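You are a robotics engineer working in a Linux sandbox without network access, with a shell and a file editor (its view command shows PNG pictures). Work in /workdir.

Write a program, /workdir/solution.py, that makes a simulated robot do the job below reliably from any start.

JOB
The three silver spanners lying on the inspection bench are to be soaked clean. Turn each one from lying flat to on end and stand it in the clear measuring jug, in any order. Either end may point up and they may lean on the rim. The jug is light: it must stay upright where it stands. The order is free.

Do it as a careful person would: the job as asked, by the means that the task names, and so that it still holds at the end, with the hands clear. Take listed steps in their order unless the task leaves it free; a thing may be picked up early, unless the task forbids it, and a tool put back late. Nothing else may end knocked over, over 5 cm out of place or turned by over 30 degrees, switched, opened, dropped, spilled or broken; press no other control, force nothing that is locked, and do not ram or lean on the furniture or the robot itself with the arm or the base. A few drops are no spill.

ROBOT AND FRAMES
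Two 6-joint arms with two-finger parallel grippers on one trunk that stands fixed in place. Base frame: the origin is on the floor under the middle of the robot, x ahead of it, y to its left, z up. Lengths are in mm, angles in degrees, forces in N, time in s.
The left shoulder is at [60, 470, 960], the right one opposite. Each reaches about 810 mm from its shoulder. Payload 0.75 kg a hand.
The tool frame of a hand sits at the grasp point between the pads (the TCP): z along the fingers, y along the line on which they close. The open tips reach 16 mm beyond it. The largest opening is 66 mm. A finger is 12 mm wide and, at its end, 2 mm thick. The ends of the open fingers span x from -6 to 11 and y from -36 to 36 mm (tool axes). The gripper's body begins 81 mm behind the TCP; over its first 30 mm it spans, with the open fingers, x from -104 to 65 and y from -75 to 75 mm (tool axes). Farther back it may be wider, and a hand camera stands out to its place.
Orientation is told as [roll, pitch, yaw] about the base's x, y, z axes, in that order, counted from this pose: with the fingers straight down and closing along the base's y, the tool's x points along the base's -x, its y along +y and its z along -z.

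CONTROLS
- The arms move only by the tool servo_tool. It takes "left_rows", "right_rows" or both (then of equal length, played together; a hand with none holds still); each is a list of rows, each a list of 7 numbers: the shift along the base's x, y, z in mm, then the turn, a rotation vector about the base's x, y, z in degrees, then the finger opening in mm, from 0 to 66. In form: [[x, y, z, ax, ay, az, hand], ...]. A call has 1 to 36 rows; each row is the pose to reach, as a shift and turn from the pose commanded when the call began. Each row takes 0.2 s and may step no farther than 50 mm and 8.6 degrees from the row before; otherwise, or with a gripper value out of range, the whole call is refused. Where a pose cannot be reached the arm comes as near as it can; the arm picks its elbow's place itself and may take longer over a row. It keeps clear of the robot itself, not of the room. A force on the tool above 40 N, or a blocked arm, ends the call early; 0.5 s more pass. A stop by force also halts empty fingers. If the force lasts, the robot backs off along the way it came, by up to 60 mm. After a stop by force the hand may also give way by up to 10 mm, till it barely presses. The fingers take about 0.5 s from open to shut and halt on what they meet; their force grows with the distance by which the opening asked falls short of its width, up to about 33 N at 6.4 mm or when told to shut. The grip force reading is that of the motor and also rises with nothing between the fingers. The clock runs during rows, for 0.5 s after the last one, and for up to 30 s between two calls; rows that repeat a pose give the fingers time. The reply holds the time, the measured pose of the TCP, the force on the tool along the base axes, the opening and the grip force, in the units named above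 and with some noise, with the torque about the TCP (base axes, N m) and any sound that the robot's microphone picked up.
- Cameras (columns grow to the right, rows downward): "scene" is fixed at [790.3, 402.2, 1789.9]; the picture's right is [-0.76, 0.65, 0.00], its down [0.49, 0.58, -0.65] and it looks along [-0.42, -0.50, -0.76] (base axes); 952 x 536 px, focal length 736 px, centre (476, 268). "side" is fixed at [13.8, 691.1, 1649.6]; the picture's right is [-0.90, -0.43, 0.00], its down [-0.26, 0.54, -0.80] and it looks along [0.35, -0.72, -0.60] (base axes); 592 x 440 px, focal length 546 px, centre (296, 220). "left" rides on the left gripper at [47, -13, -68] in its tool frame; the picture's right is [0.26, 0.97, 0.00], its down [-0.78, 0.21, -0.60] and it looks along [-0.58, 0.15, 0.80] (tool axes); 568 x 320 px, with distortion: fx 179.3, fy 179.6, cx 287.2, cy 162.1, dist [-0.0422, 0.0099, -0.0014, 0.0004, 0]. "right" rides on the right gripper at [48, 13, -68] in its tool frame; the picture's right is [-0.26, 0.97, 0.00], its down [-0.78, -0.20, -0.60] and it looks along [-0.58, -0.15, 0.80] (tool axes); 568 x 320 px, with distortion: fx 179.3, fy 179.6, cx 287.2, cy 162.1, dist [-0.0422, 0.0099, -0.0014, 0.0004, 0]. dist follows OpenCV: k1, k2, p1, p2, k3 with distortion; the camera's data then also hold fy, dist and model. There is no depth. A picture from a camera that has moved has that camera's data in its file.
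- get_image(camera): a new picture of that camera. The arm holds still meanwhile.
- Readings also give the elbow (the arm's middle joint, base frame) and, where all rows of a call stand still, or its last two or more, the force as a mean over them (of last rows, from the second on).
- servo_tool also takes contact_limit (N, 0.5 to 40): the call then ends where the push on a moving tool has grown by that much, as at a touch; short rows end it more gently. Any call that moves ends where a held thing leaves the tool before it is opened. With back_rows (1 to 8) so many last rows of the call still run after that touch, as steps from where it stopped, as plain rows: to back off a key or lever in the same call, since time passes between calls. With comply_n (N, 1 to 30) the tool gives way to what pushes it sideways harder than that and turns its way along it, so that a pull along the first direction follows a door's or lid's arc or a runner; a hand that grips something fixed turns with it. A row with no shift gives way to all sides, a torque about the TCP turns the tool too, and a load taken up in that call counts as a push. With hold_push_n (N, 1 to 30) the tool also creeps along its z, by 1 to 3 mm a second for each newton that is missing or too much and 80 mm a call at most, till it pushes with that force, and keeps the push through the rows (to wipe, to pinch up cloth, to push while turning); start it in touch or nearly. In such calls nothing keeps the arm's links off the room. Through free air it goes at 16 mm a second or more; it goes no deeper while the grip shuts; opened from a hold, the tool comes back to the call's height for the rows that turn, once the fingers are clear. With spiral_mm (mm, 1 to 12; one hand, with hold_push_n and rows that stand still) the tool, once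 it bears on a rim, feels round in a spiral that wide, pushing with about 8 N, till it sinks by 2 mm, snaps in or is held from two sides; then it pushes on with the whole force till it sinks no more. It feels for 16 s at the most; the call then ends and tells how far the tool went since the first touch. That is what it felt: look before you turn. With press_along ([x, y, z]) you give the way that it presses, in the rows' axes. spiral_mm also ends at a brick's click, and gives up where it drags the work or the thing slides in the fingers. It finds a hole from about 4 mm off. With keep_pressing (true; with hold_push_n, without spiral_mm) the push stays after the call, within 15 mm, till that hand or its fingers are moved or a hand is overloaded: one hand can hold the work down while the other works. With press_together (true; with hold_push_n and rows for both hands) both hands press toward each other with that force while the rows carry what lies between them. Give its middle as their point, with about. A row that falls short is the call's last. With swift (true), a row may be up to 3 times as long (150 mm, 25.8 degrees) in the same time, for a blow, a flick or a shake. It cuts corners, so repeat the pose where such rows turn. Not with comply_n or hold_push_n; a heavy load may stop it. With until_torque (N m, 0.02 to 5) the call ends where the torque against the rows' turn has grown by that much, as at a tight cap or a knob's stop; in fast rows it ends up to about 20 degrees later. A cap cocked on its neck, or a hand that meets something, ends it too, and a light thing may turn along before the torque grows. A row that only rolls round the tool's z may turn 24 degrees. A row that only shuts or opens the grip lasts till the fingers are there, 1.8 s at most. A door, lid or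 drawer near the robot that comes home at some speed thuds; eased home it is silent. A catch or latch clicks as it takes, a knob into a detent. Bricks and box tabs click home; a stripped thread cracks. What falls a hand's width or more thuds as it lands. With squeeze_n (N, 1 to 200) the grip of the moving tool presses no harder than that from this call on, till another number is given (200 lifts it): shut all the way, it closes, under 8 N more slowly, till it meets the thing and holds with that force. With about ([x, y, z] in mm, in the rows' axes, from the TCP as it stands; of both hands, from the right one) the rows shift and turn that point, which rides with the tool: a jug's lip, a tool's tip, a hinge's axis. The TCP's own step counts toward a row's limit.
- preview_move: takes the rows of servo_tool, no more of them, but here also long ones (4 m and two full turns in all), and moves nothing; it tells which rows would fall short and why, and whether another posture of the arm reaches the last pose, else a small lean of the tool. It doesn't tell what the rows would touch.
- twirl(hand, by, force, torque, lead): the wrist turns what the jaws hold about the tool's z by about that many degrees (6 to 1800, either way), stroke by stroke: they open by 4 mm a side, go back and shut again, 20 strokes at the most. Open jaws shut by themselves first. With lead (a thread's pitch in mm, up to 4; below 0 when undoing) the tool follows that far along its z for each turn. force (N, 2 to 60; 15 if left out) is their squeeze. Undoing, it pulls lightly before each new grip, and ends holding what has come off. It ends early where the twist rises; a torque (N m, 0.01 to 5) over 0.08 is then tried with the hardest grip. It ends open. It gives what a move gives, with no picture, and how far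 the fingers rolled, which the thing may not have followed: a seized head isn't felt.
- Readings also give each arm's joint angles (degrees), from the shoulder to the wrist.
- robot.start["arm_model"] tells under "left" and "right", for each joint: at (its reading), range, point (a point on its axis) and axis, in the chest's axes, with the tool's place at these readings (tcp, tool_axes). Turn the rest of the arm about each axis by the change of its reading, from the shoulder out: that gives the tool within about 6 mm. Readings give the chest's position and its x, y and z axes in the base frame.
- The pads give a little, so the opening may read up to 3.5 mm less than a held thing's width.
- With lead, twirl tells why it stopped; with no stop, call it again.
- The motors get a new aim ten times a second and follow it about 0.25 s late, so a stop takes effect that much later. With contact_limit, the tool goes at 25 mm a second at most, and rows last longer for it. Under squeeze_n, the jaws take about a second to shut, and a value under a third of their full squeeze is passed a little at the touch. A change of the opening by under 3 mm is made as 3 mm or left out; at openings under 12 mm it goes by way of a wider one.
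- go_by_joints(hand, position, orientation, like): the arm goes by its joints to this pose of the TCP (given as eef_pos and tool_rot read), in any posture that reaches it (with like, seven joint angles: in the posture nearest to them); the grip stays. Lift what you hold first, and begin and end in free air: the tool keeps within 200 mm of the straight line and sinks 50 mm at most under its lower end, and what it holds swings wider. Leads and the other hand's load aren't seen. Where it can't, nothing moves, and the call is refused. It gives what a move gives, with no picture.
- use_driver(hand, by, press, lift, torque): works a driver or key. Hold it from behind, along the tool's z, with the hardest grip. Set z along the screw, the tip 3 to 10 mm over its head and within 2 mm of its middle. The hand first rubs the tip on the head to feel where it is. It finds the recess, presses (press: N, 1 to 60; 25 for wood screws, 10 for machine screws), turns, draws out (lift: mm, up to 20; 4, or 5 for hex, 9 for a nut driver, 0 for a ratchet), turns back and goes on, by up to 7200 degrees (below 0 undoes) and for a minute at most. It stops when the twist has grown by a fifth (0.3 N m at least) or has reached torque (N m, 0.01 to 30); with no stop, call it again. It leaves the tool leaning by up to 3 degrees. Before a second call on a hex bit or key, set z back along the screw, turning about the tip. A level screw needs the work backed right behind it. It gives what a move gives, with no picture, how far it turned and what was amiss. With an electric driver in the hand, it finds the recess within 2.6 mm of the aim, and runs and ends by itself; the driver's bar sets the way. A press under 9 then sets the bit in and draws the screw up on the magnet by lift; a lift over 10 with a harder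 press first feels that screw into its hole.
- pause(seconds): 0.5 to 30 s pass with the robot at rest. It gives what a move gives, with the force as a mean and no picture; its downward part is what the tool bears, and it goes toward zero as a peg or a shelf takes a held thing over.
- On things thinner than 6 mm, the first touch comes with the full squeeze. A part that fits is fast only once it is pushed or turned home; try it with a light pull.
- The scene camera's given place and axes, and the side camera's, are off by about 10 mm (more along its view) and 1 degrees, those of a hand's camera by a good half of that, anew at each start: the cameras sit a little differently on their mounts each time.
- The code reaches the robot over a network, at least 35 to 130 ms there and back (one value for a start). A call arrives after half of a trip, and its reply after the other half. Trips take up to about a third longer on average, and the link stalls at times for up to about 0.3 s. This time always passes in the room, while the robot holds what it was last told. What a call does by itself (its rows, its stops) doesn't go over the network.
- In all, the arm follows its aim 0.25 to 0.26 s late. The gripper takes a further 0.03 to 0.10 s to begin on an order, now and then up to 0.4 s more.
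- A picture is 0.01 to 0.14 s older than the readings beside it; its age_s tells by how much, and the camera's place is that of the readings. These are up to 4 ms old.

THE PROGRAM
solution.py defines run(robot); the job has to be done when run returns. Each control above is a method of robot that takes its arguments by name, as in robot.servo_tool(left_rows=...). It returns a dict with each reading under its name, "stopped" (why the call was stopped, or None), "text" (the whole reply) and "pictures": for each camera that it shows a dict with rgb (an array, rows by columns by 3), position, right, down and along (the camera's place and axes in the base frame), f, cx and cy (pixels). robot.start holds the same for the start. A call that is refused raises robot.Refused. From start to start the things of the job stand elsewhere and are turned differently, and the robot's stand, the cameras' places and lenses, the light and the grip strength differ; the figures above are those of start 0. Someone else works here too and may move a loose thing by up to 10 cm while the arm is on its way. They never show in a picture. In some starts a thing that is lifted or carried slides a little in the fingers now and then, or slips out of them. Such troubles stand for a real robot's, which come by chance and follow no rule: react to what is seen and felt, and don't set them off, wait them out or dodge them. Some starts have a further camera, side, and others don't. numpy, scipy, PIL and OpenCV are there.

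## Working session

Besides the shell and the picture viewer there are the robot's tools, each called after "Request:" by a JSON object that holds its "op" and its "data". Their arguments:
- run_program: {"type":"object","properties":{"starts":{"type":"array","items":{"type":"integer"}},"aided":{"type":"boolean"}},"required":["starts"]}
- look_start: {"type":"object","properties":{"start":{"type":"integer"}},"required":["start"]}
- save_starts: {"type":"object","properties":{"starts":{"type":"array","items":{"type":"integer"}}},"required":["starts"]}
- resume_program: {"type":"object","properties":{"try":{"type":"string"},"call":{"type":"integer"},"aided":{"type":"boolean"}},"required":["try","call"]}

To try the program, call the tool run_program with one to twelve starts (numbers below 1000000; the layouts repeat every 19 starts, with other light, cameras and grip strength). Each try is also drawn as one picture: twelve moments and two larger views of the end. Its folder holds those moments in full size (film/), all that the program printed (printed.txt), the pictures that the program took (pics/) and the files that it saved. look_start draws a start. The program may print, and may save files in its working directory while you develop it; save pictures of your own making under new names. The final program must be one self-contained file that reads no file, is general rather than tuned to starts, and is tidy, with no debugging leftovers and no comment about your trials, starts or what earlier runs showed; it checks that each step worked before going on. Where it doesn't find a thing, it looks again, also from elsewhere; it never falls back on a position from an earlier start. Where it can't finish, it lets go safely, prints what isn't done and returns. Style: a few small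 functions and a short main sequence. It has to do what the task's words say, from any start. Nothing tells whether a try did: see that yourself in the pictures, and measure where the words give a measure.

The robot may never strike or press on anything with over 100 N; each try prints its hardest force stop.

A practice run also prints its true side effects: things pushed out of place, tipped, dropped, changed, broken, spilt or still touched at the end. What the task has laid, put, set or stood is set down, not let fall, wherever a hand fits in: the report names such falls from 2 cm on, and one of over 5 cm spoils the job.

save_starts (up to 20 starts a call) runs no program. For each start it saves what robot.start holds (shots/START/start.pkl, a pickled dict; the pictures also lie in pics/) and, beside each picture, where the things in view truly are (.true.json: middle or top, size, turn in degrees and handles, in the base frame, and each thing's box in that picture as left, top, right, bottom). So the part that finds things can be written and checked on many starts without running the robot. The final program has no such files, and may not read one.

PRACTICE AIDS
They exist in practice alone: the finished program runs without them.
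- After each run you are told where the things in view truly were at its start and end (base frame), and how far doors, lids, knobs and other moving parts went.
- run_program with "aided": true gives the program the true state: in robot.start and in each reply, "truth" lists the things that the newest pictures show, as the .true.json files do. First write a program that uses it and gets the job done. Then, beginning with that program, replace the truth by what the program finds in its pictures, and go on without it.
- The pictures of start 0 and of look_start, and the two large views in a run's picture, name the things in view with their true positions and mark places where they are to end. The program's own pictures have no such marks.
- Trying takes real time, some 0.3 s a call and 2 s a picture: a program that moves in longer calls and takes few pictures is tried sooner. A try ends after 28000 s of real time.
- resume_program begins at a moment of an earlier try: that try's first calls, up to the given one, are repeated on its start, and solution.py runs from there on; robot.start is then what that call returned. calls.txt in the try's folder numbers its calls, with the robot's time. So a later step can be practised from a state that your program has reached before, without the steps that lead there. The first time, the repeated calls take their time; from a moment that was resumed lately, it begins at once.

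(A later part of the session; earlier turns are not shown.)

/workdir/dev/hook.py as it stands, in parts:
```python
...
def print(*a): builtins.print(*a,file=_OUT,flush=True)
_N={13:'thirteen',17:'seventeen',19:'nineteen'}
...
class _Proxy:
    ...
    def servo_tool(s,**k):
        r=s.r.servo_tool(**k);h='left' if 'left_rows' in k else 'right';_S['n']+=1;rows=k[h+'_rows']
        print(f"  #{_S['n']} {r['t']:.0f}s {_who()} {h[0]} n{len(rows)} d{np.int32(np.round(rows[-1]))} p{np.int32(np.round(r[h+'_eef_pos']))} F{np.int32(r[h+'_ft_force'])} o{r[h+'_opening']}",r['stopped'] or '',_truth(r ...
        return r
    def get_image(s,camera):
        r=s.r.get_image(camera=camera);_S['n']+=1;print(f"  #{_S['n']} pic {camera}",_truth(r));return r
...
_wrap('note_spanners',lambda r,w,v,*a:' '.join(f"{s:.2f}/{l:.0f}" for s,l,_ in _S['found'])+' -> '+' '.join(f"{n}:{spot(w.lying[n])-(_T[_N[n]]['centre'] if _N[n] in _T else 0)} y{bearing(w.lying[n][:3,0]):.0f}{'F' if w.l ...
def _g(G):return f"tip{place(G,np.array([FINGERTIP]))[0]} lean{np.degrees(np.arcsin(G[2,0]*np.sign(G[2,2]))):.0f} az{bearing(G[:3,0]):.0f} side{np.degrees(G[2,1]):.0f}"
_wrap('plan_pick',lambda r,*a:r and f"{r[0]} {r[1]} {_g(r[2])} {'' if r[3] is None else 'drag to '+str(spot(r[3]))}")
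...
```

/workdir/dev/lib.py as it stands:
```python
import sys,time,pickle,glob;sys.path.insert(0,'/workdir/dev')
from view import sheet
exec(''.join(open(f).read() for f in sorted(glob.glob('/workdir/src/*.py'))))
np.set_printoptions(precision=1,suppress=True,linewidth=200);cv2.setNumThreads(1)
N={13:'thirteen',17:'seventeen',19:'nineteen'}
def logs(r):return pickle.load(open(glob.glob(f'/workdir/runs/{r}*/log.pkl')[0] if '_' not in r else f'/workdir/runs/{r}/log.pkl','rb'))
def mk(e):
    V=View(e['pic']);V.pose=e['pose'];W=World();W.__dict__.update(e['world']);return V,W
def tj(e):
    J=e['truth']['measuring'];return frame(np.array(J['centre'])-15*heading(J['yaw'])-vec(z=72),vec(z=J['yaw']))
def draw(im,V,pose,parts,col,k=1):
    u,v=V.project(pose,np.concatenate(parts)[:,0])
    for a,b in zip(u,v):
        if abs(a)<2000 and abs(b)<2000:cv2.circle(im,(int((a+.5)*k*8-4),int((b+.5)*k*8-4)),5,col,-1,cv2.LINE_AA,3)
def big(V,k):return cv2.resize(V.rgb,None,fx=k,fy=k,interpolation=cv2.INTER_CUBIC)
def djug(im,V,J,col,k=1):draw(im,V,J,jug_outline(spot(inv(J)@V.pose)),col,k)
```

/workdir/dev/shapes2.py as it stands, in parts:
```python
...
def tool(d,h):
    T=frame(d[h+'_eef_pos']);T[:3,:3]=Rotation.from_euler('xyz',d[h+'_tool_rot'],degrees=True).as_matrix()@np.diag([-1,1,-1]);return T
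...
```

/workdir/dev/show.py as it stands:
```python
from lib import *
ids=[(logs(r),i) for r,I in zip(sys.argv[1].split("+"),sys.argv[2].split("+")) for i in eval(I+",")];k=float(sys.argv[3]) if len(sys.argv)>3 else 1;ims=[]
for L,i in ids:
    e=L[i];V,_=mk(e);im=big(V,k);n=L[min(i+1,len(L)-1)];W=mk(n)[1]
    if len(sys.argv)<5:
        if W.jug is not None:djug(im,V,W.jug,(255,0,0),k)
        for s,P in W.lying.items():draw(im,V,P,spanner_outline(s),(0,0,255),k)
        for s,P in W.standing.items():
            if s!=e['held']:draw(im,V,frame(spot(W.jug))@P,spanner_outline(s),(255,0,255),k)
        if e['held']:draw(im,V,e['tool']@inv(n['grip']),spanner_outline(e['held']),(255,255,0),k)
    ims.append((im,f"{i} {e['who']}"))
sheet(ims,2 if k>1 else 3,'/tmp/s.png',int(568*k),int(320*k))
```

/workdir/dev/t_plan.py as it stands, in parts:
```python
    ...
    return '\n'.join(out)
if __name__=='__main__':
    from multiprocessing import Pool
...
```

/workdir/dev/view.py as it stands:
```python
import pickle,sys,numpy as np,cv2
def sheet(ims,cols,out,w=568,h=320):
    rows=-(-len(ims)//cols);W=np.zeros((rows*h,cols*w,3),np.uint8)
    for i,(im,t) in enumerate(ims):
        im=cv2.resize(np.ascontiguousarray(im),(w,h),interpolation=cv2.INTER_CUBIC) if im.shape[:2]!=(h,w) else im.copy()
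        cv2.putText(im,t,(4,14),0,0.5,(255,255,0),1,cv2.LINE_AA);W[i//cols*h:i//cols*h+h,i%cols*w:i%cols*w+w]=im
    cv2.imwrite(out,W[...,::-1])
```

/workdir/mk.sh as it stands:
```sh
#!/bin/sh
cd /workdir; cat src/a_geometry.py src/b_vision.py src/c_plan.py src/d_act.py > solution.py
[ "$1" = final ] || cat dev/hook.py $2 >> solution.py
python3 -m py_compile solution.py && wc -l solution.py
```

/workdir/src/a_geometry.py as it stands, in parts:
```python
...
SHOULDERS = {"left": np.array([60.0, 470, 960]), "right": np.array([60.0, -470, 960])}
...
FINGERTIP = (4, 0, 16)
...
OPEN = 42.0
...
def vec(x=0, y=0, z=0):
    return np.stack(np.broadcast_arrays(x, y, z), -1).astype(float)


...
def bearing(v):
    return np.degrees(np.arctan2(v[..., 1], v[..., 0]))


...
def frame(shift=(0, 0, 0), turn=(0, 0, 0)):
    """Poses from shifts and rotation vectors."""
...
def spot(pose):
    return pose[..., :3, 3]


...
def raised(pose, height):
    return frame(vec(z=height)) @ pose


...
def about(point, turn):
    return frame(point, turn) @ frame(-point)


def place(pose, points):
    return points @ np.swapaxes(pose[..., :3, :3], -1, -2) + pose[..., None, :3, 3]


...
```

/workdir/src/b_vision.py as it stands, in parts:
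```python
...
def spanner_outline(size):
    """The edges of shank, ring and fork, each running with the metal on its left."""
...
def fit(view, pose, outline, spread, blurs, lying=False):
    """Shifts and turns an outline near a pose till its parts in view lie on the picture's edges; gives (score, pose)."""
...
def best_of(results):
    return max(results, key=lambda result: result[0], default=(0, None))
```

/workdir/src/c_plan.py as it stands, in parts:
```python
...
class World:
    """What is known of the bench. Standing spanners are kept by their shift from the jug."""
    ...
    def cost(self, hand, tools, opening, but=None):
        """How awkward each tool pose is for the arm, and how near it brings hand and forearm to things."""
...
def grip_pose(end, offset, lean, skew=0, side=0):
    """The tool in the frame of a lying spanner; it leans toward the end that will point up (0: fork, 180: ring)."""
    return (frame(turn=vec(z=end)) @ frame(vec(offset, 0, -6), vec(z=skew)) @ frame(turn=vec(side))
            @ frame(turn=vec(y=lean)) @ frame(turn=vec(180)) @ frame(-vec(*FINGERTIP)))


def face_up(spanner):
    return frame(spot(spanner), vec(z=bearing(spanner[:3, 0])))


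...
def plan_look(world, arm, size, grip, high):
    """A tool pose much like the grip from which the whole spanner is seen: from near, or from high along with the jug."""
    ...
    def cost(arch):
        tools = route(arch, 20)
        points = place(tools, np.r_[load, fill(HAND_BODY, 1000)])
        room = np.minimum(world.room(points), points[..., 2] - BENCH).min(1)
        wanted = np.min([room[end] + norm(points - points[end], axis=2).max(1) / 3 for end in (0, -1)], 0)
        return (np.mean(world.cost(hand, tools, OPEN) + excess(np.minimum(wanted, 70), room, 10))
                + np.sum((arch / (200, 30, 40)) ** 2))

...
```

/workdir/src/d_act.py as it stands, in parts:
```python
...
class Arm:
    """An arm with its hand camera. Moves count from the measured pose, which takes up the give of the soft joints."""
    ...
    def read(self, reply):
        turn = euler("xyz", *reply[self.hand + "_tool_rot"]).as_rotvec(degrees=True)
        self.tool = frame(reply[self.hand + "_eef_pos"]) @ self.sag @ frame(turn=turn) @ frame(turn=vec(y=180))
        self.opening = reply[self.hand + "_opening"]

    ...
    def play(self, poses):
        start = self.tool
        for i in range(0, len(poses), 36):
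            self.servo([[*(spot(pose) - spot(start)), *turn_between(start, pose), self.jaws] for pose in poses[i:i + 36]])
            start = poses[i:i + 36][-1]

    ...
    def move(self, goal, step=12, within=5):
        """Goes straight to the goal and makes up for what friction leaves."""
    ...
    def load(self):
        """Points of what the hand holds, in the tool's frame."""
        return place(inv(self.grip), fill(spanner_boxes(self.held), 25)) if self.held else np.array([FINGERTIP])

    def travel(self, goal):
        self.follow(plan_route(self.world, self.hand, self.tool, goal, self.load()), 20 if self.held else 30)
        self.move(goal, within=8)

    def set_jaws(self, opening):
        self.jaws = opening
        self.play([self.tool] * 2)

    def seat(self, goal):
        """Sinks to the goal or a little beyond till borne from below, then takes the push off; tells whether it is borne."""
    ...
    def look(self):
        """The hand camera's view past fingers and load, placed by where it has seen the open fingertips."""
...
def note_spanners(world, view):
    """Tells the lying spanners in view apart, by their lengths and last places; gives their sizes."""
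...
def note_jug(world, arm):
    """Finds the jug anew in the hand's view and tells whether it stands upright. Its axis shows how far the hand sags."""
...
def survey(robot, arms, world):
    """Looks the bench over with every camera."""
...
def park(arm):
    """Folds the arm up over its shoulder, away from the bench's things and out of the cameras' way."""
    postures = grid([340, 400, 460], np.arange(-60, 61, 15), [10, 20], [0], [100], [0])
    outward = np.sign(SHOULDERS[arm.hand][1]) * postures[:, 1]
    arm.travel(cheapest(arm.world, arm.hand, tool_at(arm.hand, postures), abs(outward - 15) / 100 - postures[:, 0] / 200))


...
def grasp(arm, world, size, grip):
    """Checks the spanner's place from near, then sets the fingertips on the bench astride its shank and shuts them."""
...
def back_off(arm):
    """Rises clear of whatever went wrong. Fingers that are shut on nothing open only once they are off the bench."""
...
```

View /tmp/s.png

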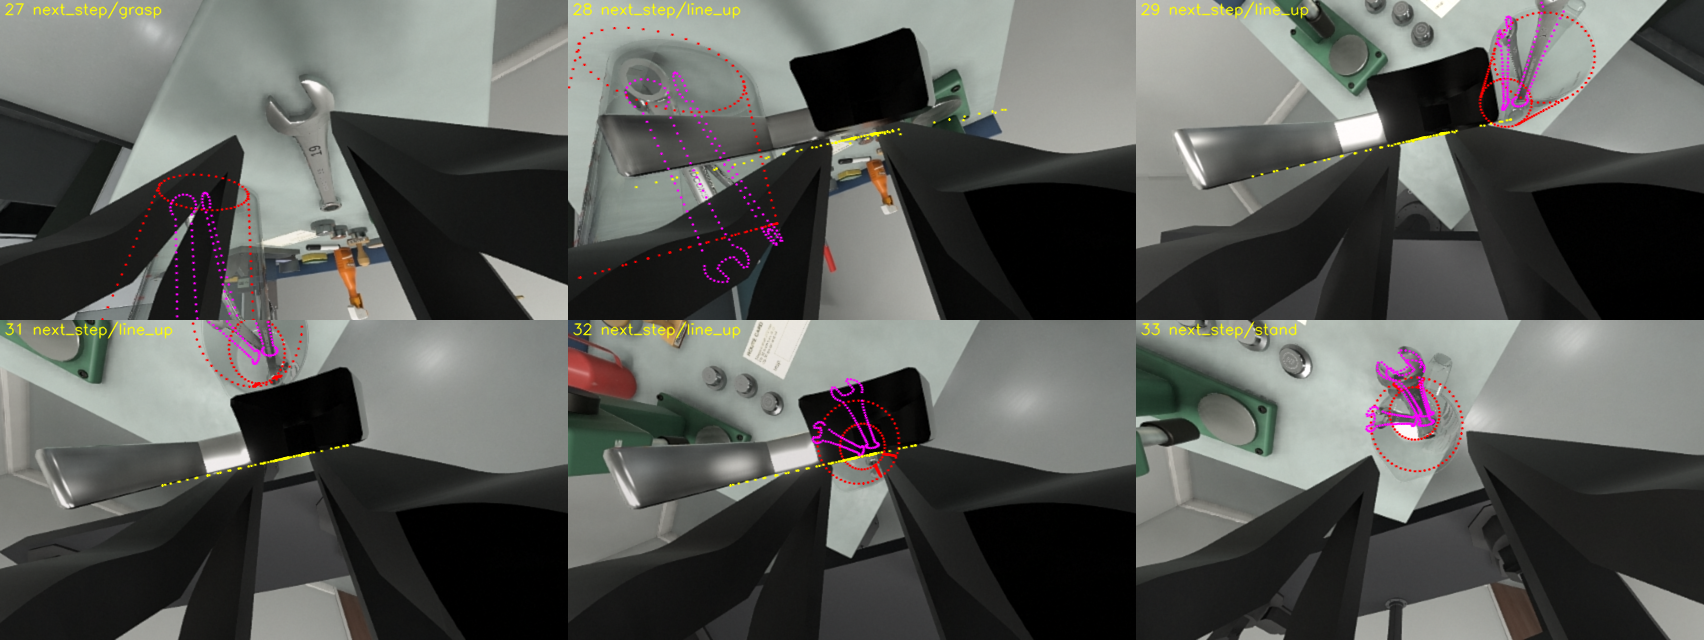

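```bash
cd /workdir/dev && export OMP_NUM_THREADS=1 OPENBLAS_NUM_THREADS=1; grep -h -E '^(plan_pick|note_grip)' ../runs/017_start0/out.txt ../runs/017_start4/out.txt | cut -c1-75 | uniq | head -60
cat > t_hand.py <<'E'
from lib import *
THICK=(0.15,0.32,0.22)
def silhouette(size,eye):
    parts=[]
    for part,half in zip(spanner_outline(size),THICK):
        inward=np.cross(vec(z=1),part[:,1]-part[:,0])
        parts.append(part+vec(z=size*half*np.sign(np.sum(inward*(eye-part[:,0]),1)*eye[2]))[:,None])
    return parts
def fit_held(view,size,tool,grip):
    res=[]
    for a in range(-12,50,6):
        pose=tool@about(vec(2,0,10),vec(y=a))@inv(grip)
        eye=spot(inv(pose)@view.pose)
        s,p=fit(view,pose,silhouette(size,eye),(5,1,1.5,1,3,1.5),(6,5,4,3,3,2.5,2.5,2.5))
        res.append((s,p,a))
    return res
def g(G):return f"tip{place(G,np.array([FINGERTIP]))[0]} lean{np.degrees(np.arcsin(G[2,0]*np.sign(G[2,2]))):.0f} az{bearing(G[:3,0]):.0f}"
def cases():
  for r in ['015_start7','015_start9','016_start0','016_start4','016_start7','017_start0','017_start2','017_start4']:
    L=logs(r);g0=None
    for i,e in enumerate(L):
        if not e['held']:g0=None;continue
        if g0 is None:
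            import re
            t=open(f'/workdir/runs/{r}/out.txt').read();t=t[:t.index(f'look: view {i} ')];m=re.findall(r'plan_pick: \w+ \d+ tip\[\s*(\S+).*lean(\S+) az(\S+) side(\S+)',t)[-1]
            x,l,az,sd=map(float,m);g0=grip_pose(180*(x<0),abs(x),l)
            if e['grip'][2,2]>0:g0=frame(turn=vec(180))@g0
        yield r,i,e,g0
if __name__=='__main__':
  want=sys.argv[1].split();ims=[]
  for r,i,e,g0 in cases():
    if f'{r[1:3]}_{r[9:]}:{i}' not in want:continue
    V,W=mk(e);V.pivot=spot(e['tool']@frame(vec(2,0,10)));t=time.time()
    res=fit_held(V,e['held'],e['tool'],g0);s,p,a=best_of(res)
    print(r,i,e['held'],g(g0),'->',g(inv(p)@e['tool']),' '.join(f'{x[0]*100:.0f}' for x in res),f'{time.time()-t:.1f}s')
    im=big(V,1);draw(im,V,p,silhouette(e['held'],spot(inv(p)@V.pose)),(255,255,0));ims.append((im,f'{r} {i} {s:.2f}'))
  sheet(ims,3,'/tmp/s.png',568,320)
E
python3 t_hand.py "17_2:4 17_2:6 17_2:10 17_2:11 17_2:22 17_2:28 17_2:29 17_2:32 17_2:14"
```

```text
plan_pick: right 13 tip[29.8  0.  -6. ] lean28 az0 side0  (2.5s)
plan_pick: right 13 tip[29.8  0.  -6. ] lean28 az0 side0  (1.5s)
note_grip: v4 0.24 tip[29.4 -0.7 -3.8] lean28 az1 side-1 true [-1.8 -5.  -8
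note_grip: v5 0.22 tip[29.6 -1.2 -2.4] lean31 az1 side-0 true [-1.7  2.6 -6
note_grip: v6 0.17 tip[31.1 -1.2  1.1] lean30 az-0 side-0 true [-1.6  5.6 -
plan_pick: right 17 tip[34.3  0.  -6. ] lean28 az0 side0  (1.3s)
plan_pick: right 17 tip[34.3  0.  -6. ] lean28 az0 side0  (1.0s)
plan_pick: right 17 tip[38.4  0.  -6. ] lean-0 az0 side0 drag to [370.2 -48
plan_pick: right 17 tip[34.3  0.  -6. ] lean28 az0 side0  (1.0s)
plan_pick: right 17 tip[34.3  0.  -6. ] lean28 az0 side0  (2.0s)
plan_pick: right 17 tip[34.3  0.  -6. ] lean28 az0 side0  (1.0s)
note_grip: v14 0.24 tip[38.4 -0.6 -4.2] lean28 az0 side-0 true [ 0.3 -3.1 -
note_grip: v15 0.22 tip[39.4 -0.8 -4.3] lean32 az-0 side-0 true [ 5.   6.2 
note_grip: v16 0.21 tip[38.7 -1.  -3.1] lean34 az0 side-0 true [ 4.3  6.4 -
note_grip: v17 0.23 tip[38.7 -1.1 -3.7] lean32 az-0 side0 true [ 6.6  5.6 -
note_grip: v18 0.19 tip[43.  -0.7  0.4] lean30 az1 side-0 true [9.5 6.1 0.8
plan_pick: right 19 tip[41.  0. -6.] lean44 az-12 side0 drag to [384.2 -45.
plan_pick: right 19 tip[41.  0. -6.] lean44 az-12 side0 drag to [384.3 -46.
plan_pick: right 19 tip[36.7  0.  -6. ] lean28 az0 side0  (0.9s)
plan_pick: right 19 tip[36.7  0.  -6. ] lean28 az0 side0  (0.7s)
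note_grip: v24 0.16 tip[37.6  2.7 -5.8] lean40 az2 side-0 true [ -0.5  -2.8
note_grip: v25 0.18 tip[39.  -0.5 -3.6] lean41 az-1 side-0 true [ 7.   5.3 
note_grip: v26 0.12 tip[43.6 -0.4 -0.9] lean26 az-2 side1 true [ 4.4  4.5 -
plan_pick: left 13 tip[29.8  0.  -6. ] lean-4 az0 side0  (2.3s)
plan_pick: left 13 tip[29.8  0.  -6. ] lean-4 az0 side0  (2.4s)
plan_pick: left 13 tip[29.8  0.  -6. ] lean-4 az0 side0  (3.4s)
plan_pick: left 13 tip[29.8  0.  -6. ] lean-4 az0 side0  (2.7s)
plan_pick: left 13 tip[29.8  0.  -6. ] lean-4 az0 side0  (1.9s)
plan_pick: left 13 tip[29.8  0.  -6. ] lean-4 az0 side0  (3.0s)
plan_pick: left 13 tip[29.8  0.  -6. ] lean-4 az0 side0  (2.0s)
plan_pick: left 13 tip[29.8  0.  -6. ] lean-4 az0 side0  (3.1s)
plan_pick: left 13 tip[-47.2   0.   -6. ] lean12 az180 side0  (1.9s)
plan_pick: left 13 tip[-47.2   0.   -6. ] lean12 az180 side0  (2.1s)
plan_pick: left 13 tip[-47.2   0.   -6. ] lean12 az180 side0  (1.7s)
note_grip: v14 0.21 tip[-53.4   0.9  -8.5] lean13 az180 side1 true [-1.2  4
note_grip: v15 0.32 tip[-56.4  -0.3  -6.3] lean13 az179 side1 true [-3.  -2
note_grip: v16 0.25 tip[-57.   -0.3  -5.4] lean13 az180 side1 true [-5.9 -4
plan_pick: left 17 tip[-54.5   0.   -6. ] lean12 az180 side0  (2.5s)
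plan_pick: left 17 tip[-54.5   0.   -6. ] lean12 az180 side0  (1.4s)
note_grip: v20 0.22 tip[-61.9   1.5  -5.8] lean15 az179 side1 true [-4.1  4
note_grip: v21 0.35 tip[-66.6   1.1  -3.5] lean15 az179 side1 true [-6.5 -1
note_grip: v22 0.20 tip[-67.2   0.9  -2.1] lean17 az179 side1 true [-11.1  
plan_pick: left 19 tip[-58.3   0.   -6. ] lean12 az180 side0  (2.2s)
plan_pick: left 19 tip[-58.3   0.   -6. ] lean4 az180 side0  (1.4s)
note_grip: v26 0.24 tip[-69.    1.6  -4.6] lean4 az180 side0 true [-5.7  4.
note_grip: v27 0.36 tip[-71.    0.9  -2.7] lean9 az179 side1 true [-6.8 -0.
note_grip: v28 0.18 tip[-71.2   1.2  -4.3] lean8 az179 side0 true [-10.   -
017_start2 4 13 tip[29.8  0.  -6. ] lean28 az0 -> tip[34.5  1.2 -4.2] lean28 az2 18 21 22 21 18 5 1 4 8 8 9 0.3s
017_start2 6 13 tip[29.8  0.  -6. ] lean28 az0 -> tip[37.  -0.4 -8.8] lean11 az-2 15 13 13 12 9 8 4 3 3 5 4 0.2s
017_start2 10 17 tip[34.3  0.  -6. ] lean28 az0 -> tip[39.   0.5 -7. ] lean28 az4 10 11 12 10 10 11 10 6 5 5 10 0.3s
017_start2 11 17 tip[34.3  0.  -6. ] lean28 az0 -> tip[28.5 -1.6 -2.1] lean83 az-2 6 4 7 9 9 8 8 6 6 6 9 0.3s
017_start2 14 17 tip[34.3  0.  -6. ] lean28 az0 -> tip[27.6 -1.   0.6] lean63 az-3 7 6 4 3 7 8 7 10 8 6 8 0.2s
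017_start2 22 17 tip[34.3  0.  -6. ] lean28 az0 -> tip[31.7  3.  -4.3] lean44 az4 10 9 7 8 10 11 8 9 9 6 9 0.3s
017_start2 28 19 tip[36.7  0.  -6. ] lean28 az0 -> tip[40.6  0.8 -3.3] lean65 az3 4 5 5 3 9 12 12 12 23 23 20 0.2s
017_start2 29 19 tip[36.7  0.  -6. ] lean28 az0 -> tip[41.  -2.3 -0. ] lean62 az-0 8 6 4 7 9 9 16 23 19 18 6 0.3s
017_start2 32 19 tip[36.7  0.  -6. ] lean28 az0 -> tip[39.7  2.1 -2.1] lean63 az2 7 8 7 4 9 12 19 23 20 19 7 0.2s
```

View /tmp/s.png

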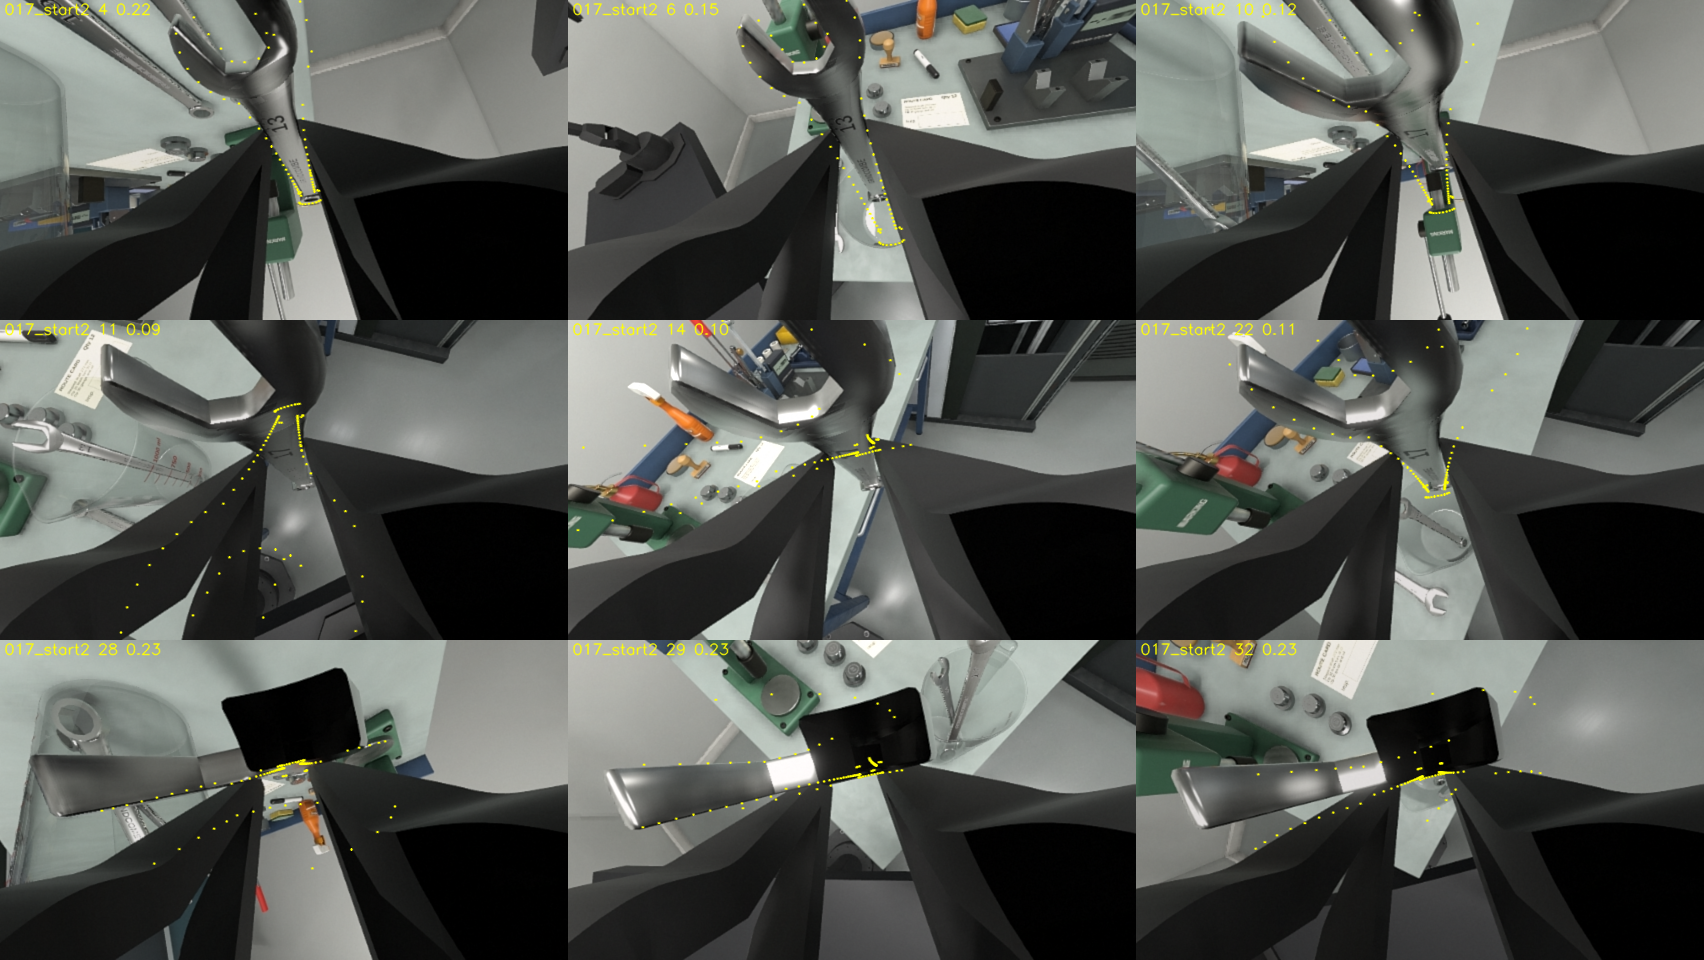

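```bash
cd /workdir && cat > dev/e8.py <<'E'
def _run(robot):
    world=World();arms=sorted((Arm(robot,h,world) for h in SHOULDERS),key=lambda a:abs(a.tool[1,3]));arm=arms[0]
    survey(robot,arms,world)
    size=17 if abs(_T['seventeen']['yaw']+135)<5 else 19
    arm.travel(plan_look(world,arm,size,grip_pose(0,30,10),True));arm.look();note_jug(world,arm);note_spanners(world,arm.view)
    home=world.lying[size]
    for end,off,lean in [(0,10,28),(0,22,28),(0,36,28),(0,36,12),(0,36,0),(0,36,20),(180,10,28),(180,25,28),(180,40,12),(0,36,28)]:
        try:
            robot.get_image('scene');T=_T[_N[size]];world.lying[size]=frame((*T['centre'][:2],866),vec(z=T['yaw']))
            grasp(arm,world,size,grip_pose(end,off,lean))
            arm.move(raised(arm.tool,70),within=30);arm.play([arm.tool]*10);arm.look();T=_T[_N[size]]
            print('RES',size,end,off,lean,'tilt',T['tilt'],np.array(T['foot_top_z'])-860,'open',arm.opening,'tip',place(inv(frame(T['centre'],vec(z=T['yaw'])))@arm.tool,np.array([FINGERTIP]))[0])
            arm.grip=grip_pose(end,off,lean);tool=face_up(home)@arm.grip;arm.move(raised(tool,20),6);arm.seat(tool);arm.held=None;arm.set_jaws(OPEN);arm.move(raised(arm.tool,50),within=30)
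        except Setback as s:
            print('RES',s);arm.held=None;back_off(arm)
E
./mk.sh dev dev/e8.py
```

```text
945 solution.py
```

Request:
{"op": "run_program", "data": {"starts": [2,0], "aided": true}}

```text
start 2: the program ran to its end; ended at 256 s after 193 calls; force stops 0; side effects: none; picture: runs/018_start2/film.png
truly, at the start (base frame, mm): nineteen millimetre spanner middle [417.0, -205.0, 865.0], turned -135.0 degrees; measuring jug middle [477.0, -321.0, 932.0], turned -45.0 degrees; seventeen millimetre spanner middle [375.0, -163.0, 865.0], turned -135.0 degrees; thirteen millimetre spanner middle [332.0, -120.0, 864.0], turned -135.0 degrees
truly, at the end (base frame, mm): nineteen millimetre spanner middle [417.0, -205.0, 865.0], turned -135.0 degrees; measuring jug middle [477.0, -321.0, 932.0], turned -45.0 degrees; seventeen millimetre spanner middle [381.0, -165.0, 865.0], turned -138.0 degrees; thirteen millimetre spanner middle [332.0, -120.0, 864.0], turned -135.0 degrees; steel end plug middle [615.0, -163.0, 871.0], turned -135.0 degrees; press ram middle [573.0, -7.0, 1052.0], slid to -0.0 (shut 0.0, open 60.0); steel end plug middle [672.0, -120.0, 871.0], turned -65.0 degrees; steel end plug middle [714.0, -57.0, 871.0], turned 5.0 degrees; route card middle [742.0, -226.0, 860.0], turned -49.0 degrees; press lever middle [642.0, 3.0, 1180.0], turned to -0.0 degrees (shut 0.0, open 100.0)
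truly, parts that move: press ram slides from 0 (shut) to 60 (open) mm: -0 at the start, -0 to -0 on the way, -0 at the end; press lever turns from 0 (shut) to 100 (open) degrees: -0 at the start, -0 to -0 on the way, -0 at the end; jaw drawer slides from 0 (shut) to 380 (open) mm: 0 at the start, 0 to 0 on the way, 0 at the end

start 0: the program ran to its end; ended at 196 s after 140 calls; force stops 0; side effects: none; picture: runs/018_start0/film.png
truly, at the start (base frame, mm): nineteen millimetre spanner middle [440.0, -50.0, 865.0], turned -90.0 degrees; measuring jug middle [565.0, -90.0, 932.0], turned 0.0 degrees; seventeen millimetre spanner middle [380.0, -50.0, 865.0], turned -90.0 degrees; thirteen millimetre spanner middle [320.0, -50.0, 864.0], turned -90.0 degrees; press lever middle [452.0, 256.0, 1180.0], turned to -0.0 degrees (shut 0.0, open 100.0); oil can middle [410.0, 500.0, 953.0], turned -15.0 degrees; press ram middle [410.0, 200.0, 1052.0], slid to -0.0 (shut 0.0, open 60.0); oil pad tin middle [585.0, 510.0, 870.0], turned -90.0 degrees; rubber stamp middle [600.0, 380.0, 899.0], turned -10.0 degrees; steel end plug middle [545.0, 265.0, 871.0], turned 50.0 degrees
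truly, at the end (base frame, mm): nineteen millimetre spanner middle [430.0, -45.0, 865.0], turned -88.0 degrees; measuring jug middle [583.0, -64.0, 932.0], turned -22.0 degrees; seventeen millimetre spanner middle [380.0, -50.0, 865.0], turned -90.0 degrees; thirteen millimetre spanner middle [320.0, -50.0, 864.0], turned -90.0 degrees; steel end plug middle [550.0, 120.0, 871.0], turned -90.0 degrees; press lever middle [452.0, 256.0, 1180.0], turned to -0.0 degrees (shut 0.0, open 100.0); press ram middle [410.0, 200.0, 1052.0], slid to -0.0 (shut 0.0, open 60.0); oil can middle [410.0, 500.0, 953.0], turned -15.0 degrees; steel end plug middle [545.0, 265.0, 871.0], turned 50.0 degrees; route card middle [685.0, 165.0, 860.0], turned -4.0 degrees; oil pad tin middle [585.0, 510.0, 870.0], turned -90.0 degrees; rubber stamp middle [600.0, 380.0, 899.0], turned -10.0 degrees
truly, parts that move: press lever turns from 0 (shut) to 100 (open) degrees: -0 at the start, -0 to -0 on the way, -0 at the end; press ram slides from 0 (shut) to 60 (open) mm: -0 at the start, -0 to -0 on the way, -0 at the end; jaw drawer slides from 0 (shut) to 380 (open) mm: 0 at the start, 0 to 0 on the way, 0 at the end
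CRASH
```

```bash
cd /workdir && grep -h -E '^(RES|Trace|  File|.*Error)' runs/018*/out.txt; grep -h -o 'finger_force[^,]*' runs/018*/calls.txt | sort | uniq -c | tail -3; head -c 600 runs/018_start0/calls.txt
```

```text
RES 19 0 10 28 tilt 2 [67. 85.] open 19.8 tip [11.8  1.4  4. ]
RES 19 0 22 28 tilt 1 [68. 85.] open 20.2 tip [22.8  1.9  3.2]
RES the spanner slipped out
RES 19 0 36 12 tilt 4 [60. 88.] open 20.5 tip [31.1 -1.2  3.1]
RES 19 0 36 0 tilt 18 [ 0. 77.] open 21.1 tip [36.3 -2.7 13.1]
RES 19 0 36 20 tilt 14 [35. 97.] open 20.8 tip [34.2 -0.5 11.5]
Traceback (most recent call last):
  File "solution.py", line 928, in run
  File "solution.py", line 940, in _run
  File "solution.py", line 773, in grasp
  File "solution.py", line 643, in seat
  File "solution.py", line 609, in play
  File "solution.py", line 598, in servo
  File "solution.py", line 895, in servo_tool
RES 17 0 10 28 tilt 0 [44. 55.] open 17.7 tip [ 9.4 -5.5 -2.1]
RES 17 0 22 28 tilt 0 [44. 56.] open 18.3 tip [22.6 -5.8 -1.6]
RES 17 0 36 28 tilt 18 [ 0. 73.] open 19.1 tip [34.6 -6.8 12.5]
RES 17 0 36 12 tilt 20 [ 0. 78.] open 19.1 tip [32.  -2.9 11.1]
RES 17 0 36 0 tilt 21 [ 0. 82.] open 18.8 tip [30.7 -1.6  9.7]
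RES 17 0 36 20 tilt 20 [ 0. 78.] open 19.1 tip [32.7 -4.9 13.3]
RES the fingers missed the shank
RES the fingers missed the shank
RES the fingers missed the shank
RES 17 0 36 28 tilt 0 [51. 63.] open 18.6 tip [29.5 -5.4 -0.9]
1 0.1 s get_image
2 0.2 s get_image
3 0.2 s get_image
4 0.7 s get_image
5 8.5 s servo_tool
6 9.3 s servo_tool
7 9.3 s get_image
8 10.3 s get_image
9 12.7 s servo_tool
10 13.4 s servo_tool
11 13.5 s get_image
12 16.1 s servo_tool
13 16.9 s servo_tool
14 17.9 s servo_tool
15 18.9 s servo_tool
16 20.9 s servo_tool
17 21.6 s servo_tool
18 24.4 s servo_tool
19 26.1 s servo_tool
20 27.5 s servo_tool
21 30.1 s servo_tool
22 30.1 s get_image
23 32.9 s servo_tool
24 34.5 s servo_tool
25 36.5 s servo_tool
26 37.2 s servo_tool
27 38.4 s servo_tool
28 40.0 s servo_tool
29 40.0 s get_image
30 44.0 s servo_
```

```bash
cd /workdir && tail -n 34 runs/018_start0/out.txt | sed -E 's/ +/ /g; s/\[ /[/g' | grep -v '^ File' | cut -c1-190; python3 - <<'E'
import pickle,glob
for s in (0,2,4,7,9):
    d=pickle.load(open(f'shots/{s}/start.pkl','rb'));print(s,[k for k in d.keys()][:40] if s==0 else '')
E
```

```text
 #133 191s _run/grasp r n7 d[30 -51 -13 -25 25 -20 42] p[412 -22 930] F[-6 -10 1] o41.9 
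 #134 191s _run/grasp r n3 d[12 -20 -23 -10 11 -7 42] p[413 -22 933] F[-2 -3 1] o41.9 
 #135 192s _run/grasp r n3 d[11 -20 -27 -11 11 -6 42] p[412 -24 930] F[0 0 3] o41.9 
 #136 193s _run/grasp r n7 d[12 -17 -36 -10 11 -6 42] p[411 -25 928] F[-6 -11 0] o41.9 
 #137 194s _run/grasp r n7 d[13 -16 -34 -10 10 -6 42] p[412 -26 927] F[-5 -10 0] o41.9 
 #138 195s _run/grasp r n7 d[12 -15 -33 -10 10 -6 42] p[412 -28 926] F[-4 -6 1] o41.9 
 #139 196s grasp/seat r n15 d[12 -13 -55 -9 10 -5 42] p[412 -31 920] F[1 4 3] o41.9 
Traceback (most recent call last):
Refused: row 1 steps farther than a row can; nothing moved

0 ['stopped', 'text', 't', 'left_eef_pos', 'left_tool_rot', 'left_ft_force', 'left_moment', 'left_opening', 'left_finger_force', 'left_joint angles', 'left_elbow', 'right_eef_pos', 'right_tool_rot', 'right_ft_force', 'right_moment', 'right_opening', 'right_finger_force', 'right_joint angles', 'right_elbow', 'chest position', 'chest axes', 'pictures', 'arm_model']
2 
4 
7 
9 
```

```bash
cd /workdir && cat > dev/e8.py <<'E'
def _run(robot):
    world=World();arms=[Arm(robot,h,world) for h in SHOULDERS]
    survey(robot,arms,world)
    size=19;tests=[(0,20,8),(180,20,8),(180,40,8),(180,55,8),(180,65,8),(0,28,8),(0,36,8),(0,50,8)]
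    cs={a.hand:[min(world.cost(a.hand,face_up(world.lying[size])@grip_pose(e,o,np.array([-4,8,20])),OPEN,size)) for e,o,l in tests] for a in arms};print('RES',cs)
    arms.sort(key=lambda a:sum(np.minimum(cs[a.hand],50)));arm=arms[0];park(arms[1])
    arm.travel(plan_look(world,arm,size,grip_pose(0,30,10),True));arm.look();note_jug(world,arm);note_spanners(world,arm.view)
    home=world.lying[size]
    for end,off,lean in tests:
        try:
            robot.get_image('scene');T=_T[_N[size]];world.lying[size]=frame((*T['centre'][:2],866),vec(z=T['yaw']))
            c=world.cost(arm.hand,face_up(world.lying[size])@grip_pose(end,off,np.array([-4,8,20])),OPEN,size);lean=[-4,8,20][c.argmin()]
            if c.min()>15:continue
            grasp(arm,world,size,grip_pose(end,off,lean))
            arm.move(raised(arm.tool,70),within=30);r=robot.servo_tool(**{arm.hand+'_rows':[[0]*7]*10});arm.read(r);arm.look();T=_T[_N[size]]
            print('RES',size,end,off,lean,'tilt',T['tilt'],np.array(T['foot_top_z'])-860,'open',arm.opening,r[arm.hand+'_finger_force'],'tip',place(inv(frame(T['centre'],vec(z=T['yaw'])))@arm.tool,np.array([FINGERTIP]))[0])
            arm.grip=grip_pose(end,off,lean);tool=face_up(home)@arm.grip;arm.move(raised(tool,20),6);arm.seat(tool);arm.held=None;arm.set_jaws(OPEN);arm.move(raised(arm.tool,50),within=30)
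        except Setback as s:
            print('RES',s);arm.held=None;back_off(arm)
E
./mk.sh dev dev/e8.py
```

```text
949 solution.py
```

Request:
{"op": "run_program", "data": {"starts": [4,7], "aided": true}}

```text
start 4: the program ran to its end; ended at 97 s after 73 calls; force stops 0; side effects: none; picture: runs/019_start4/film.png
truly, at the start (base frame, mm): nineteen millimetre spanner middle [490.0, 50.0, 865.0], turned -90.0 degrees; measuring jug middle [615.0, 10.0, 932.0], turned 0.0 degrees; seventeen millimetre spanner middle [430.0, 50.0, 865.0], turned -90.0 degrees; thirteen millimetre spanner middle [370.0, 50.0, 864.0], turned -90.0 degrees; press ram middle [460.0, 300.0, 1052.0], slid to -0.0 (shut 0.0, open 60.0); press lever middle [502.0, 356.0, 1180.0], turned to -0.0 degrees (shut 0.0, open 100.0)
truly, at the end (base frame, mm): nineteen millimetre spanner middle [496.0, 48.0, 878.0], turned -103.0 degrees; measuring jug middle [615.0, 10.0, 932.0], turned 0.0 degrees; seventeen millimetre spanner middle [430.0, 50.0, 865.0], turned -90.0 degrees; thirteen millimetre spanner middle [370.0, 50.0, 864.0], turned -90.0 degrees; steel end plug middle [600.0, 220.0, 871.0], turned -90.0 degrees; steel end plug middle [610.0, 290.0, 871.0], turned -20.0 degrees; press ram middle [460.0, 300.0, 1052.0], slid to -0.0 (shut 0.0, open 60.0); steel end plug middle [595.0, 365.0, 871.0], turned 50.0 degrees; route card middle [735.0, 265.0, 860.0], turned -4.0 degrees; jaw drawer middle [728.0, 93.0, 723.0], slid to 0.0 (shut 0.0, open 380.0); press lever middle [502.0, 356.0, 1180.0], turned to -0.0 degrees (shut 0.0, open 100.0); rubber stamp middle [650.0, 480.0, 899.0], turned -10.0 degrees; marker pen middle [750.0, 440.0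, 869.0], turned -75.0 degrees
truly, parts that move: press ram slides from 0 (shut) to 60 (open) mm: -0 at the start, -0 to -0 on the way, -0 at the end; press lever turns from 0 (shut) to 100 (open) degrees: -0 at the start, -0 to -0 on the way, -0 at the end; jaw drawer slides from 0 (shut) to 380 (open) mm: 0 at the start, 0 to 0 on the way, 0 at the end

start 7: the program ran to its end; ended at 104 s after 76 calls; force stops 0; side effects: none; picture: runs/019_start7/film.png
truly, at the start (base frame, mm): nineteen millimetre spanner middle [390.0, 150.0, 865.0], turned -90.0 degrees; measuring jug middle [515.0, 110.0, 932.0], turned 0.0 degrees; seventeen millimetre spanner middle [330.0, 150.0, 865.0], turned -90.0 degrees; thirteen millimetre spanner middle [270.0, 150.0, 864.0], turned -90.0 degrees; press lever middle [402.0, 456.0, 1180.0], turned to -0.0 degrees (shut 0.0, open 100.0); press ram middle [360.0, 400.0, 1052.0], slid to -0.0 (shut 0.0, open 60.0); steel end plug middle [500.0, 320.0, 871.0], turned -90.0 degrees; steel end plug middle [510.0, 390.0, 871.0], turned -20.0 degrees; steel end plug middle [495.0, 465.0, 871.0], turned 50.0 degrees
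truly, at the end (base frame, mm): nineteen millimetre spanner middle [397.0, 146.0, 865.0], turned -88.0 degrees; measuring jug middle [515.0, 110.0, 932.0], turned 0.0 degrees; seventeen millimetre spanner middle [330.0, 150.0, 865.0], turned -90.0 degrees; thirteen millimetre spanner middle [270.0, 150.0, 864.0], turned -90.0 degrees; steel end plug middle [500.0, 320.0, 871.0], turned -90.0 degrees; steel end plug middle [510.0, 390.0, 871.0], turned -20.0 degrees; press ram middle [360.0, 400.0, 1052.0], slid to -0.0 (shut 0.0, open 60.0); steel end plug middle [495.0, 465.0, 871.0], turned 50.0 degrees; route card middle [635.0, 365.0, 860.0], turned -4.0 degrees; jaw drawer middle [628.0, 193.0, 723.0], slid to 0.0 (shut 0.0, open 380.0); press lever middle [402.0, 456.0, 1180.0], turned to -0.0 degrees (shut 0.0, open 100.0); rubber stamp middle [550.0, 580.0, 899.0], turned -10.0 degrees; marker pen middle [650.0, 540.0, 869.0], turned -75.0 degrees
truly, parts that move: press lever turns from 0 (shut) to 100 (open) degrees: -0 at the start, -0 to -0 on the way, -0 at the end; press ram slides from 0 (shut) to 60 (open) mm: -0 at the start, -0 to -0 on the way, -0 at the end; jaw drawer slides from 0 (shut) to 380 (open) mm: 0 at the start, 0 to 0 on the way, 0 at the end
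```

```bash
cd /workdir && grep -h -E '^(RES|Trace|  File|.*Error)' runs/019*/out.txt | sed -E 's/np.float64\(([0-9]+)[.0-9e-]*\)/\1/g'
```

```text
RES {'left': [103, 1, 2, 1, 1, 126, 154, 216], 'right': [147, 827, 1048, 1242, 1388, 120, 94, 58]}
RES 19 180 20 20 tilt 3 [63. 87.] open 18.4 33.5 tip [-26.9  -0.8  -5.3]
RES 19 180 40 20 tilt 90 [-9. 44.] open 0.0 15.7 tip [-31.9 -11.5  57.3]
RES the spanner slipped out
RES the spanner has moved
RES the fingers missed the shank
RES {'left': [26, 24, 5, 4, 2, 25, 26, 18], 'right': [102, 831, 1102, 1336, 1501, 70, 50, 17]}
RES 19 180 20 20 tilt 2 [44. 62.] open 18.7 33.2 tip [-24.6  -2.1  -5.3]
RES the spanner has moved
RES 19 180 55 -4 tilt 3 [47. 67.] open 18.0 32.7 tip [-60.7   3.   -2.6]
RES 19 180 65 -4 tilt 16 [-3. 70.] open 19.4 33.5 tip [-67.6   2.8  16.8]
```

```bash
cd /workdir && sed -E 's/ \([0-9.]+s\)//; s/ +/ /g; s/\[ /[/g' runs/019_start4/out.txt | grep -A32 -B6 'tilt 90' | cut -c1-170; grep -h -B2 'slipped out' runs/01[678]*/out.txt | sed -E 's/ +/ /g; s/\[ /[/g' | grep '#' | cut -c1-150;  cd dev; python3 -c "
from lib import *
L=logs('019_start4');print([(i,e['who']) for i,e in enumerate(L)])"; python3 show.py 019_start4 6,7,8 1 n
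```

```text
 #43 63s _run l n6 d[0 0 70 0 0 0 0] p[487 88 909] F[2 -1 -9] o18.2 [ninet [488 43 897] y-89 t4 z25]
 #44 65s _run l n4 d[3 -3 36 -2 -3 0 0] p[492 84 948] F[2 -1 -7] o8.0 [ninet [491 49 881] y-97 t91 z-3]
 #45 66s _run l n10 d[0 0 0 0 0 0 0] p[492 84 952] F[-5 3 -1] o0.0 stopped in row 1 (left hand): the held thing left the tool; the commanded pose is now the measured one 
 #46 pic left 
note_grip: v6 0.06 tip[-38. -0.9 -5.3] lean19 az-178 side0 true [-7.6 4.6 -64. ]
look: view 6 left q[563. -36. 72. -18. 75. 59.]
RES 19 180 40 20 tilt 90 [-9. 44.] open 0.0 15.7 tip [-31.9 -11.5 57.3]
 #47 68s _run l n10 d[-1 7 -55 1 1 -1 0] p[490 90 907] F[-3 2 3] o0.0 
RES the spanner slipped out
 #48 70s _run/back_off l n6 d[0 0 60 -4 -4 0 0] p[489 91 938] F[6 -5 -5] o0.0 
 #49 71s back_off/set_jaws l n2 d[0 0 0 0 0 0 42] p[489 91 938] F[8 -6 -4] o41.8 
 #50 pic scene 
 #51 75s grasp/travel l n12 d[10 44 -18 21 -15 -7 42] p[502 135 947] F[-3 2 2] o41.8 
 #52 76s grasp/travel l n3 d[-2 1 -27 2 2 2 42] p[498 138 918] F[-15 13 -1] o41.8 
 #53 pic left 
look: view 7 left q[528. -40. 73. 7. 65. 61.]
fit_spanner: 0.37 shift [10.5 -3.2 -2.1] turn [1.2 -1.1 -3.1] err [-5.4 -9.5 -14.1]
RES the spanner has moved
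 #54 78s back_off/set_jaws l n2 d[0 0 0 0 0 0 42] p[498 138 918] F[-14 12 -2] o41.8 
 #55 79s _run/back_off l n6 d[0 0 60 -4 -5 0 42] p[499 136 954] F[2 -1 -8] o41.8 
 #56 80s back_off/set_jaws l n2 d[0 0 0 0 0 0 42] p[500 136 956] F[1 0 -9] o41.8 
 #57 pic scene 
 #58 82s grasp/travel l n2 d[0 -1 -35 2 3 0 42] p[500 134 948] F[-5 4 2] o41.8 
 #59 83s grasp/travel l n3 d[-1 2 -27 2 2 0 42] p[499 135 920] F[-6 5 1] o41.8 
 #60 pic left 
look: view 8 left q[528. -40. 73. 8. 64. 61.]
fit_spanner: 0.40 shift [10. -3.1 -1.5] turn [1.2 -1.3 -3.1] err [-5.3 -9.1 -13.5]
 #61 84s _run/grasp l n4 d[9 -35 -14 -4 17 -4 42] p[508 101 902] F[-21 15 -3] o41.8 
 #62 85s _run/grasp l n2 d[0 -1 -8 0 0 0 42] p[509 99 899] F[2 -1 6] o41.8 
 #63 86s _run/grasp l n1 d[-1 1 -4 0 0 0 42] p[507 100 892] F[4 -3 4] o41.8 
 #64 88s grasp/seat l n6 d[1 -1 -22 0 0 0 42] p[508 100 875] F[16 -11 14] o42.2 
 #65 89s grasp/seat l n1 d[0 0 6 0 0 0 42] p[508 100 876] F[-18 15 0] o41.6 
 #66 91s grasp/pinch l n7 d[0 0 0 0 0 0 0] p[508 100 875] F[-2 2 6] o4.8 
RES the fingers missed the shank
 #67 92s back_off/set_jaws l n2 d[0 0 0 0 0 0 42] p[509 100 876] F[-18 15 0] o41.6 
 #68 94s _run/back_off l n6 d[0 0 60 -4 -5 0 42] p[507 101 905] F[0 0 -7] o41.6 
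 #69 95s _run/back_off l n3 d[2 -1 30 -2 -2 0 42] p[509 99 939] F[18 -15 0] o41.6 
 #70 96s back_off/set_jaws l n2 d[0 0 0 0 0 0 42] p[509 99 940] F[19 -15 0] o41.6 
 #71 pic scene 
 #16 34s stand/travel r n35 d[66 -94 204 -17 -105 126 0] p[326 -93 992] F[-4 -4 -2] o0.0 stopped in row 4 (right hand): the held thing left the tool; 
 #79 142s lay_down/move r n1 d[1 2 5 1 -1 0 0] p[444 -93 896] F[2 0 -10] o21.1 [ninet [458 -52 874] y-113 t5 z0]
 #80 146s lay_down/move r n16 d[-127 -6 2 -1 0 0 0] p[351 -94 912] F[1 4 3] o0.0 stopped in row 13 (right hand): the held thing left the tool; the com
 #56 94s pinch/servo r n7 d[0 0 0 0 0 0 0] p[381 -92 884] F[-2 -4 8] o18.9 
 #57 96s move/servo r n11 d[0 0 130 11 -10 0 0] p[378 -91 932] F[1 0 1] o0.0 stopped in row 7 (right hand): the held thing left the tool; the commande
 #71 119s pinch/servo r n7 d[0 0 0 0 0 0 0] p[375 -92 884] F[-3 -3 4] o18.6 [seven [372 -53 865] y-90 t1 z-2]
 #72 122s move/servo r n11 d[0 0 130 12 -10 0 0] p[372 -92 946] F[-5 -3 -3] o0.0 stopped in row 8 (right hand): the held thing left the tool; the comm
 #43 77s pinch/servo l n7 d[0 0 0 0 0 0 0] p[373 119 875] F[3 -3 6] o13.6 [thirt [373 144 864] y-89 t1 z-2]
 #44 80s move/servo l n11 d[0 0 130 -12 -11 0 0] p[373 120 977] F[-2 4 -1] o0.0 stopped in row 11 (left hand): the held thing left the tool; the comma
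 #60 106s pinch/servo l n7 d[0 0 0 0 0 0 0] p[378 98 874] F[-1 2 9] o13.6 
 #61 109s move/servo l n11 d[0 0 130 -12 -10 0 0] p[379 100 981] F[0 2 -1] o0.0 stopped in row 11 (left hand): the held thing left the tool; the comma
 #77 140s pinch/servo l n7 d[0 0 0 0 0 0 0] p[388 152 876] F[0 1 8] o11.6 [thirt [391 102 864] y-87 t1 z-2]
 #78 142s move/servo l n11 d[0 0 130 -11 -12 0 0] p[385 153 923] F[-5 5 -2] o0.0 stopped in row 6 (left hand): the held thing left the tool; the comma
 #60 86s grasp/pinch r n7 d[0 0 0 0 0 0 0] p[431 -78 884] F[0 -1 8] o20.8 [ninet [428 -42 865] y-88 t1 z-2]
 #61 89s _run r n6 d[0 0 70 0 0 0 0] p[426 -82 924] F[-1 -1 0] o0.0 stopped in row 6 (right hand): the held thing left the tool; the commanded pose is
[(0, '_run/survey'), (1, '_run/survey'), (2, '_run'), (3, '_run/grasp'), (4, '_run'), (5, '_run/grasp'), (6, '_run'), (7, '_run/grasp'), (8, '_run/grasp')]
```

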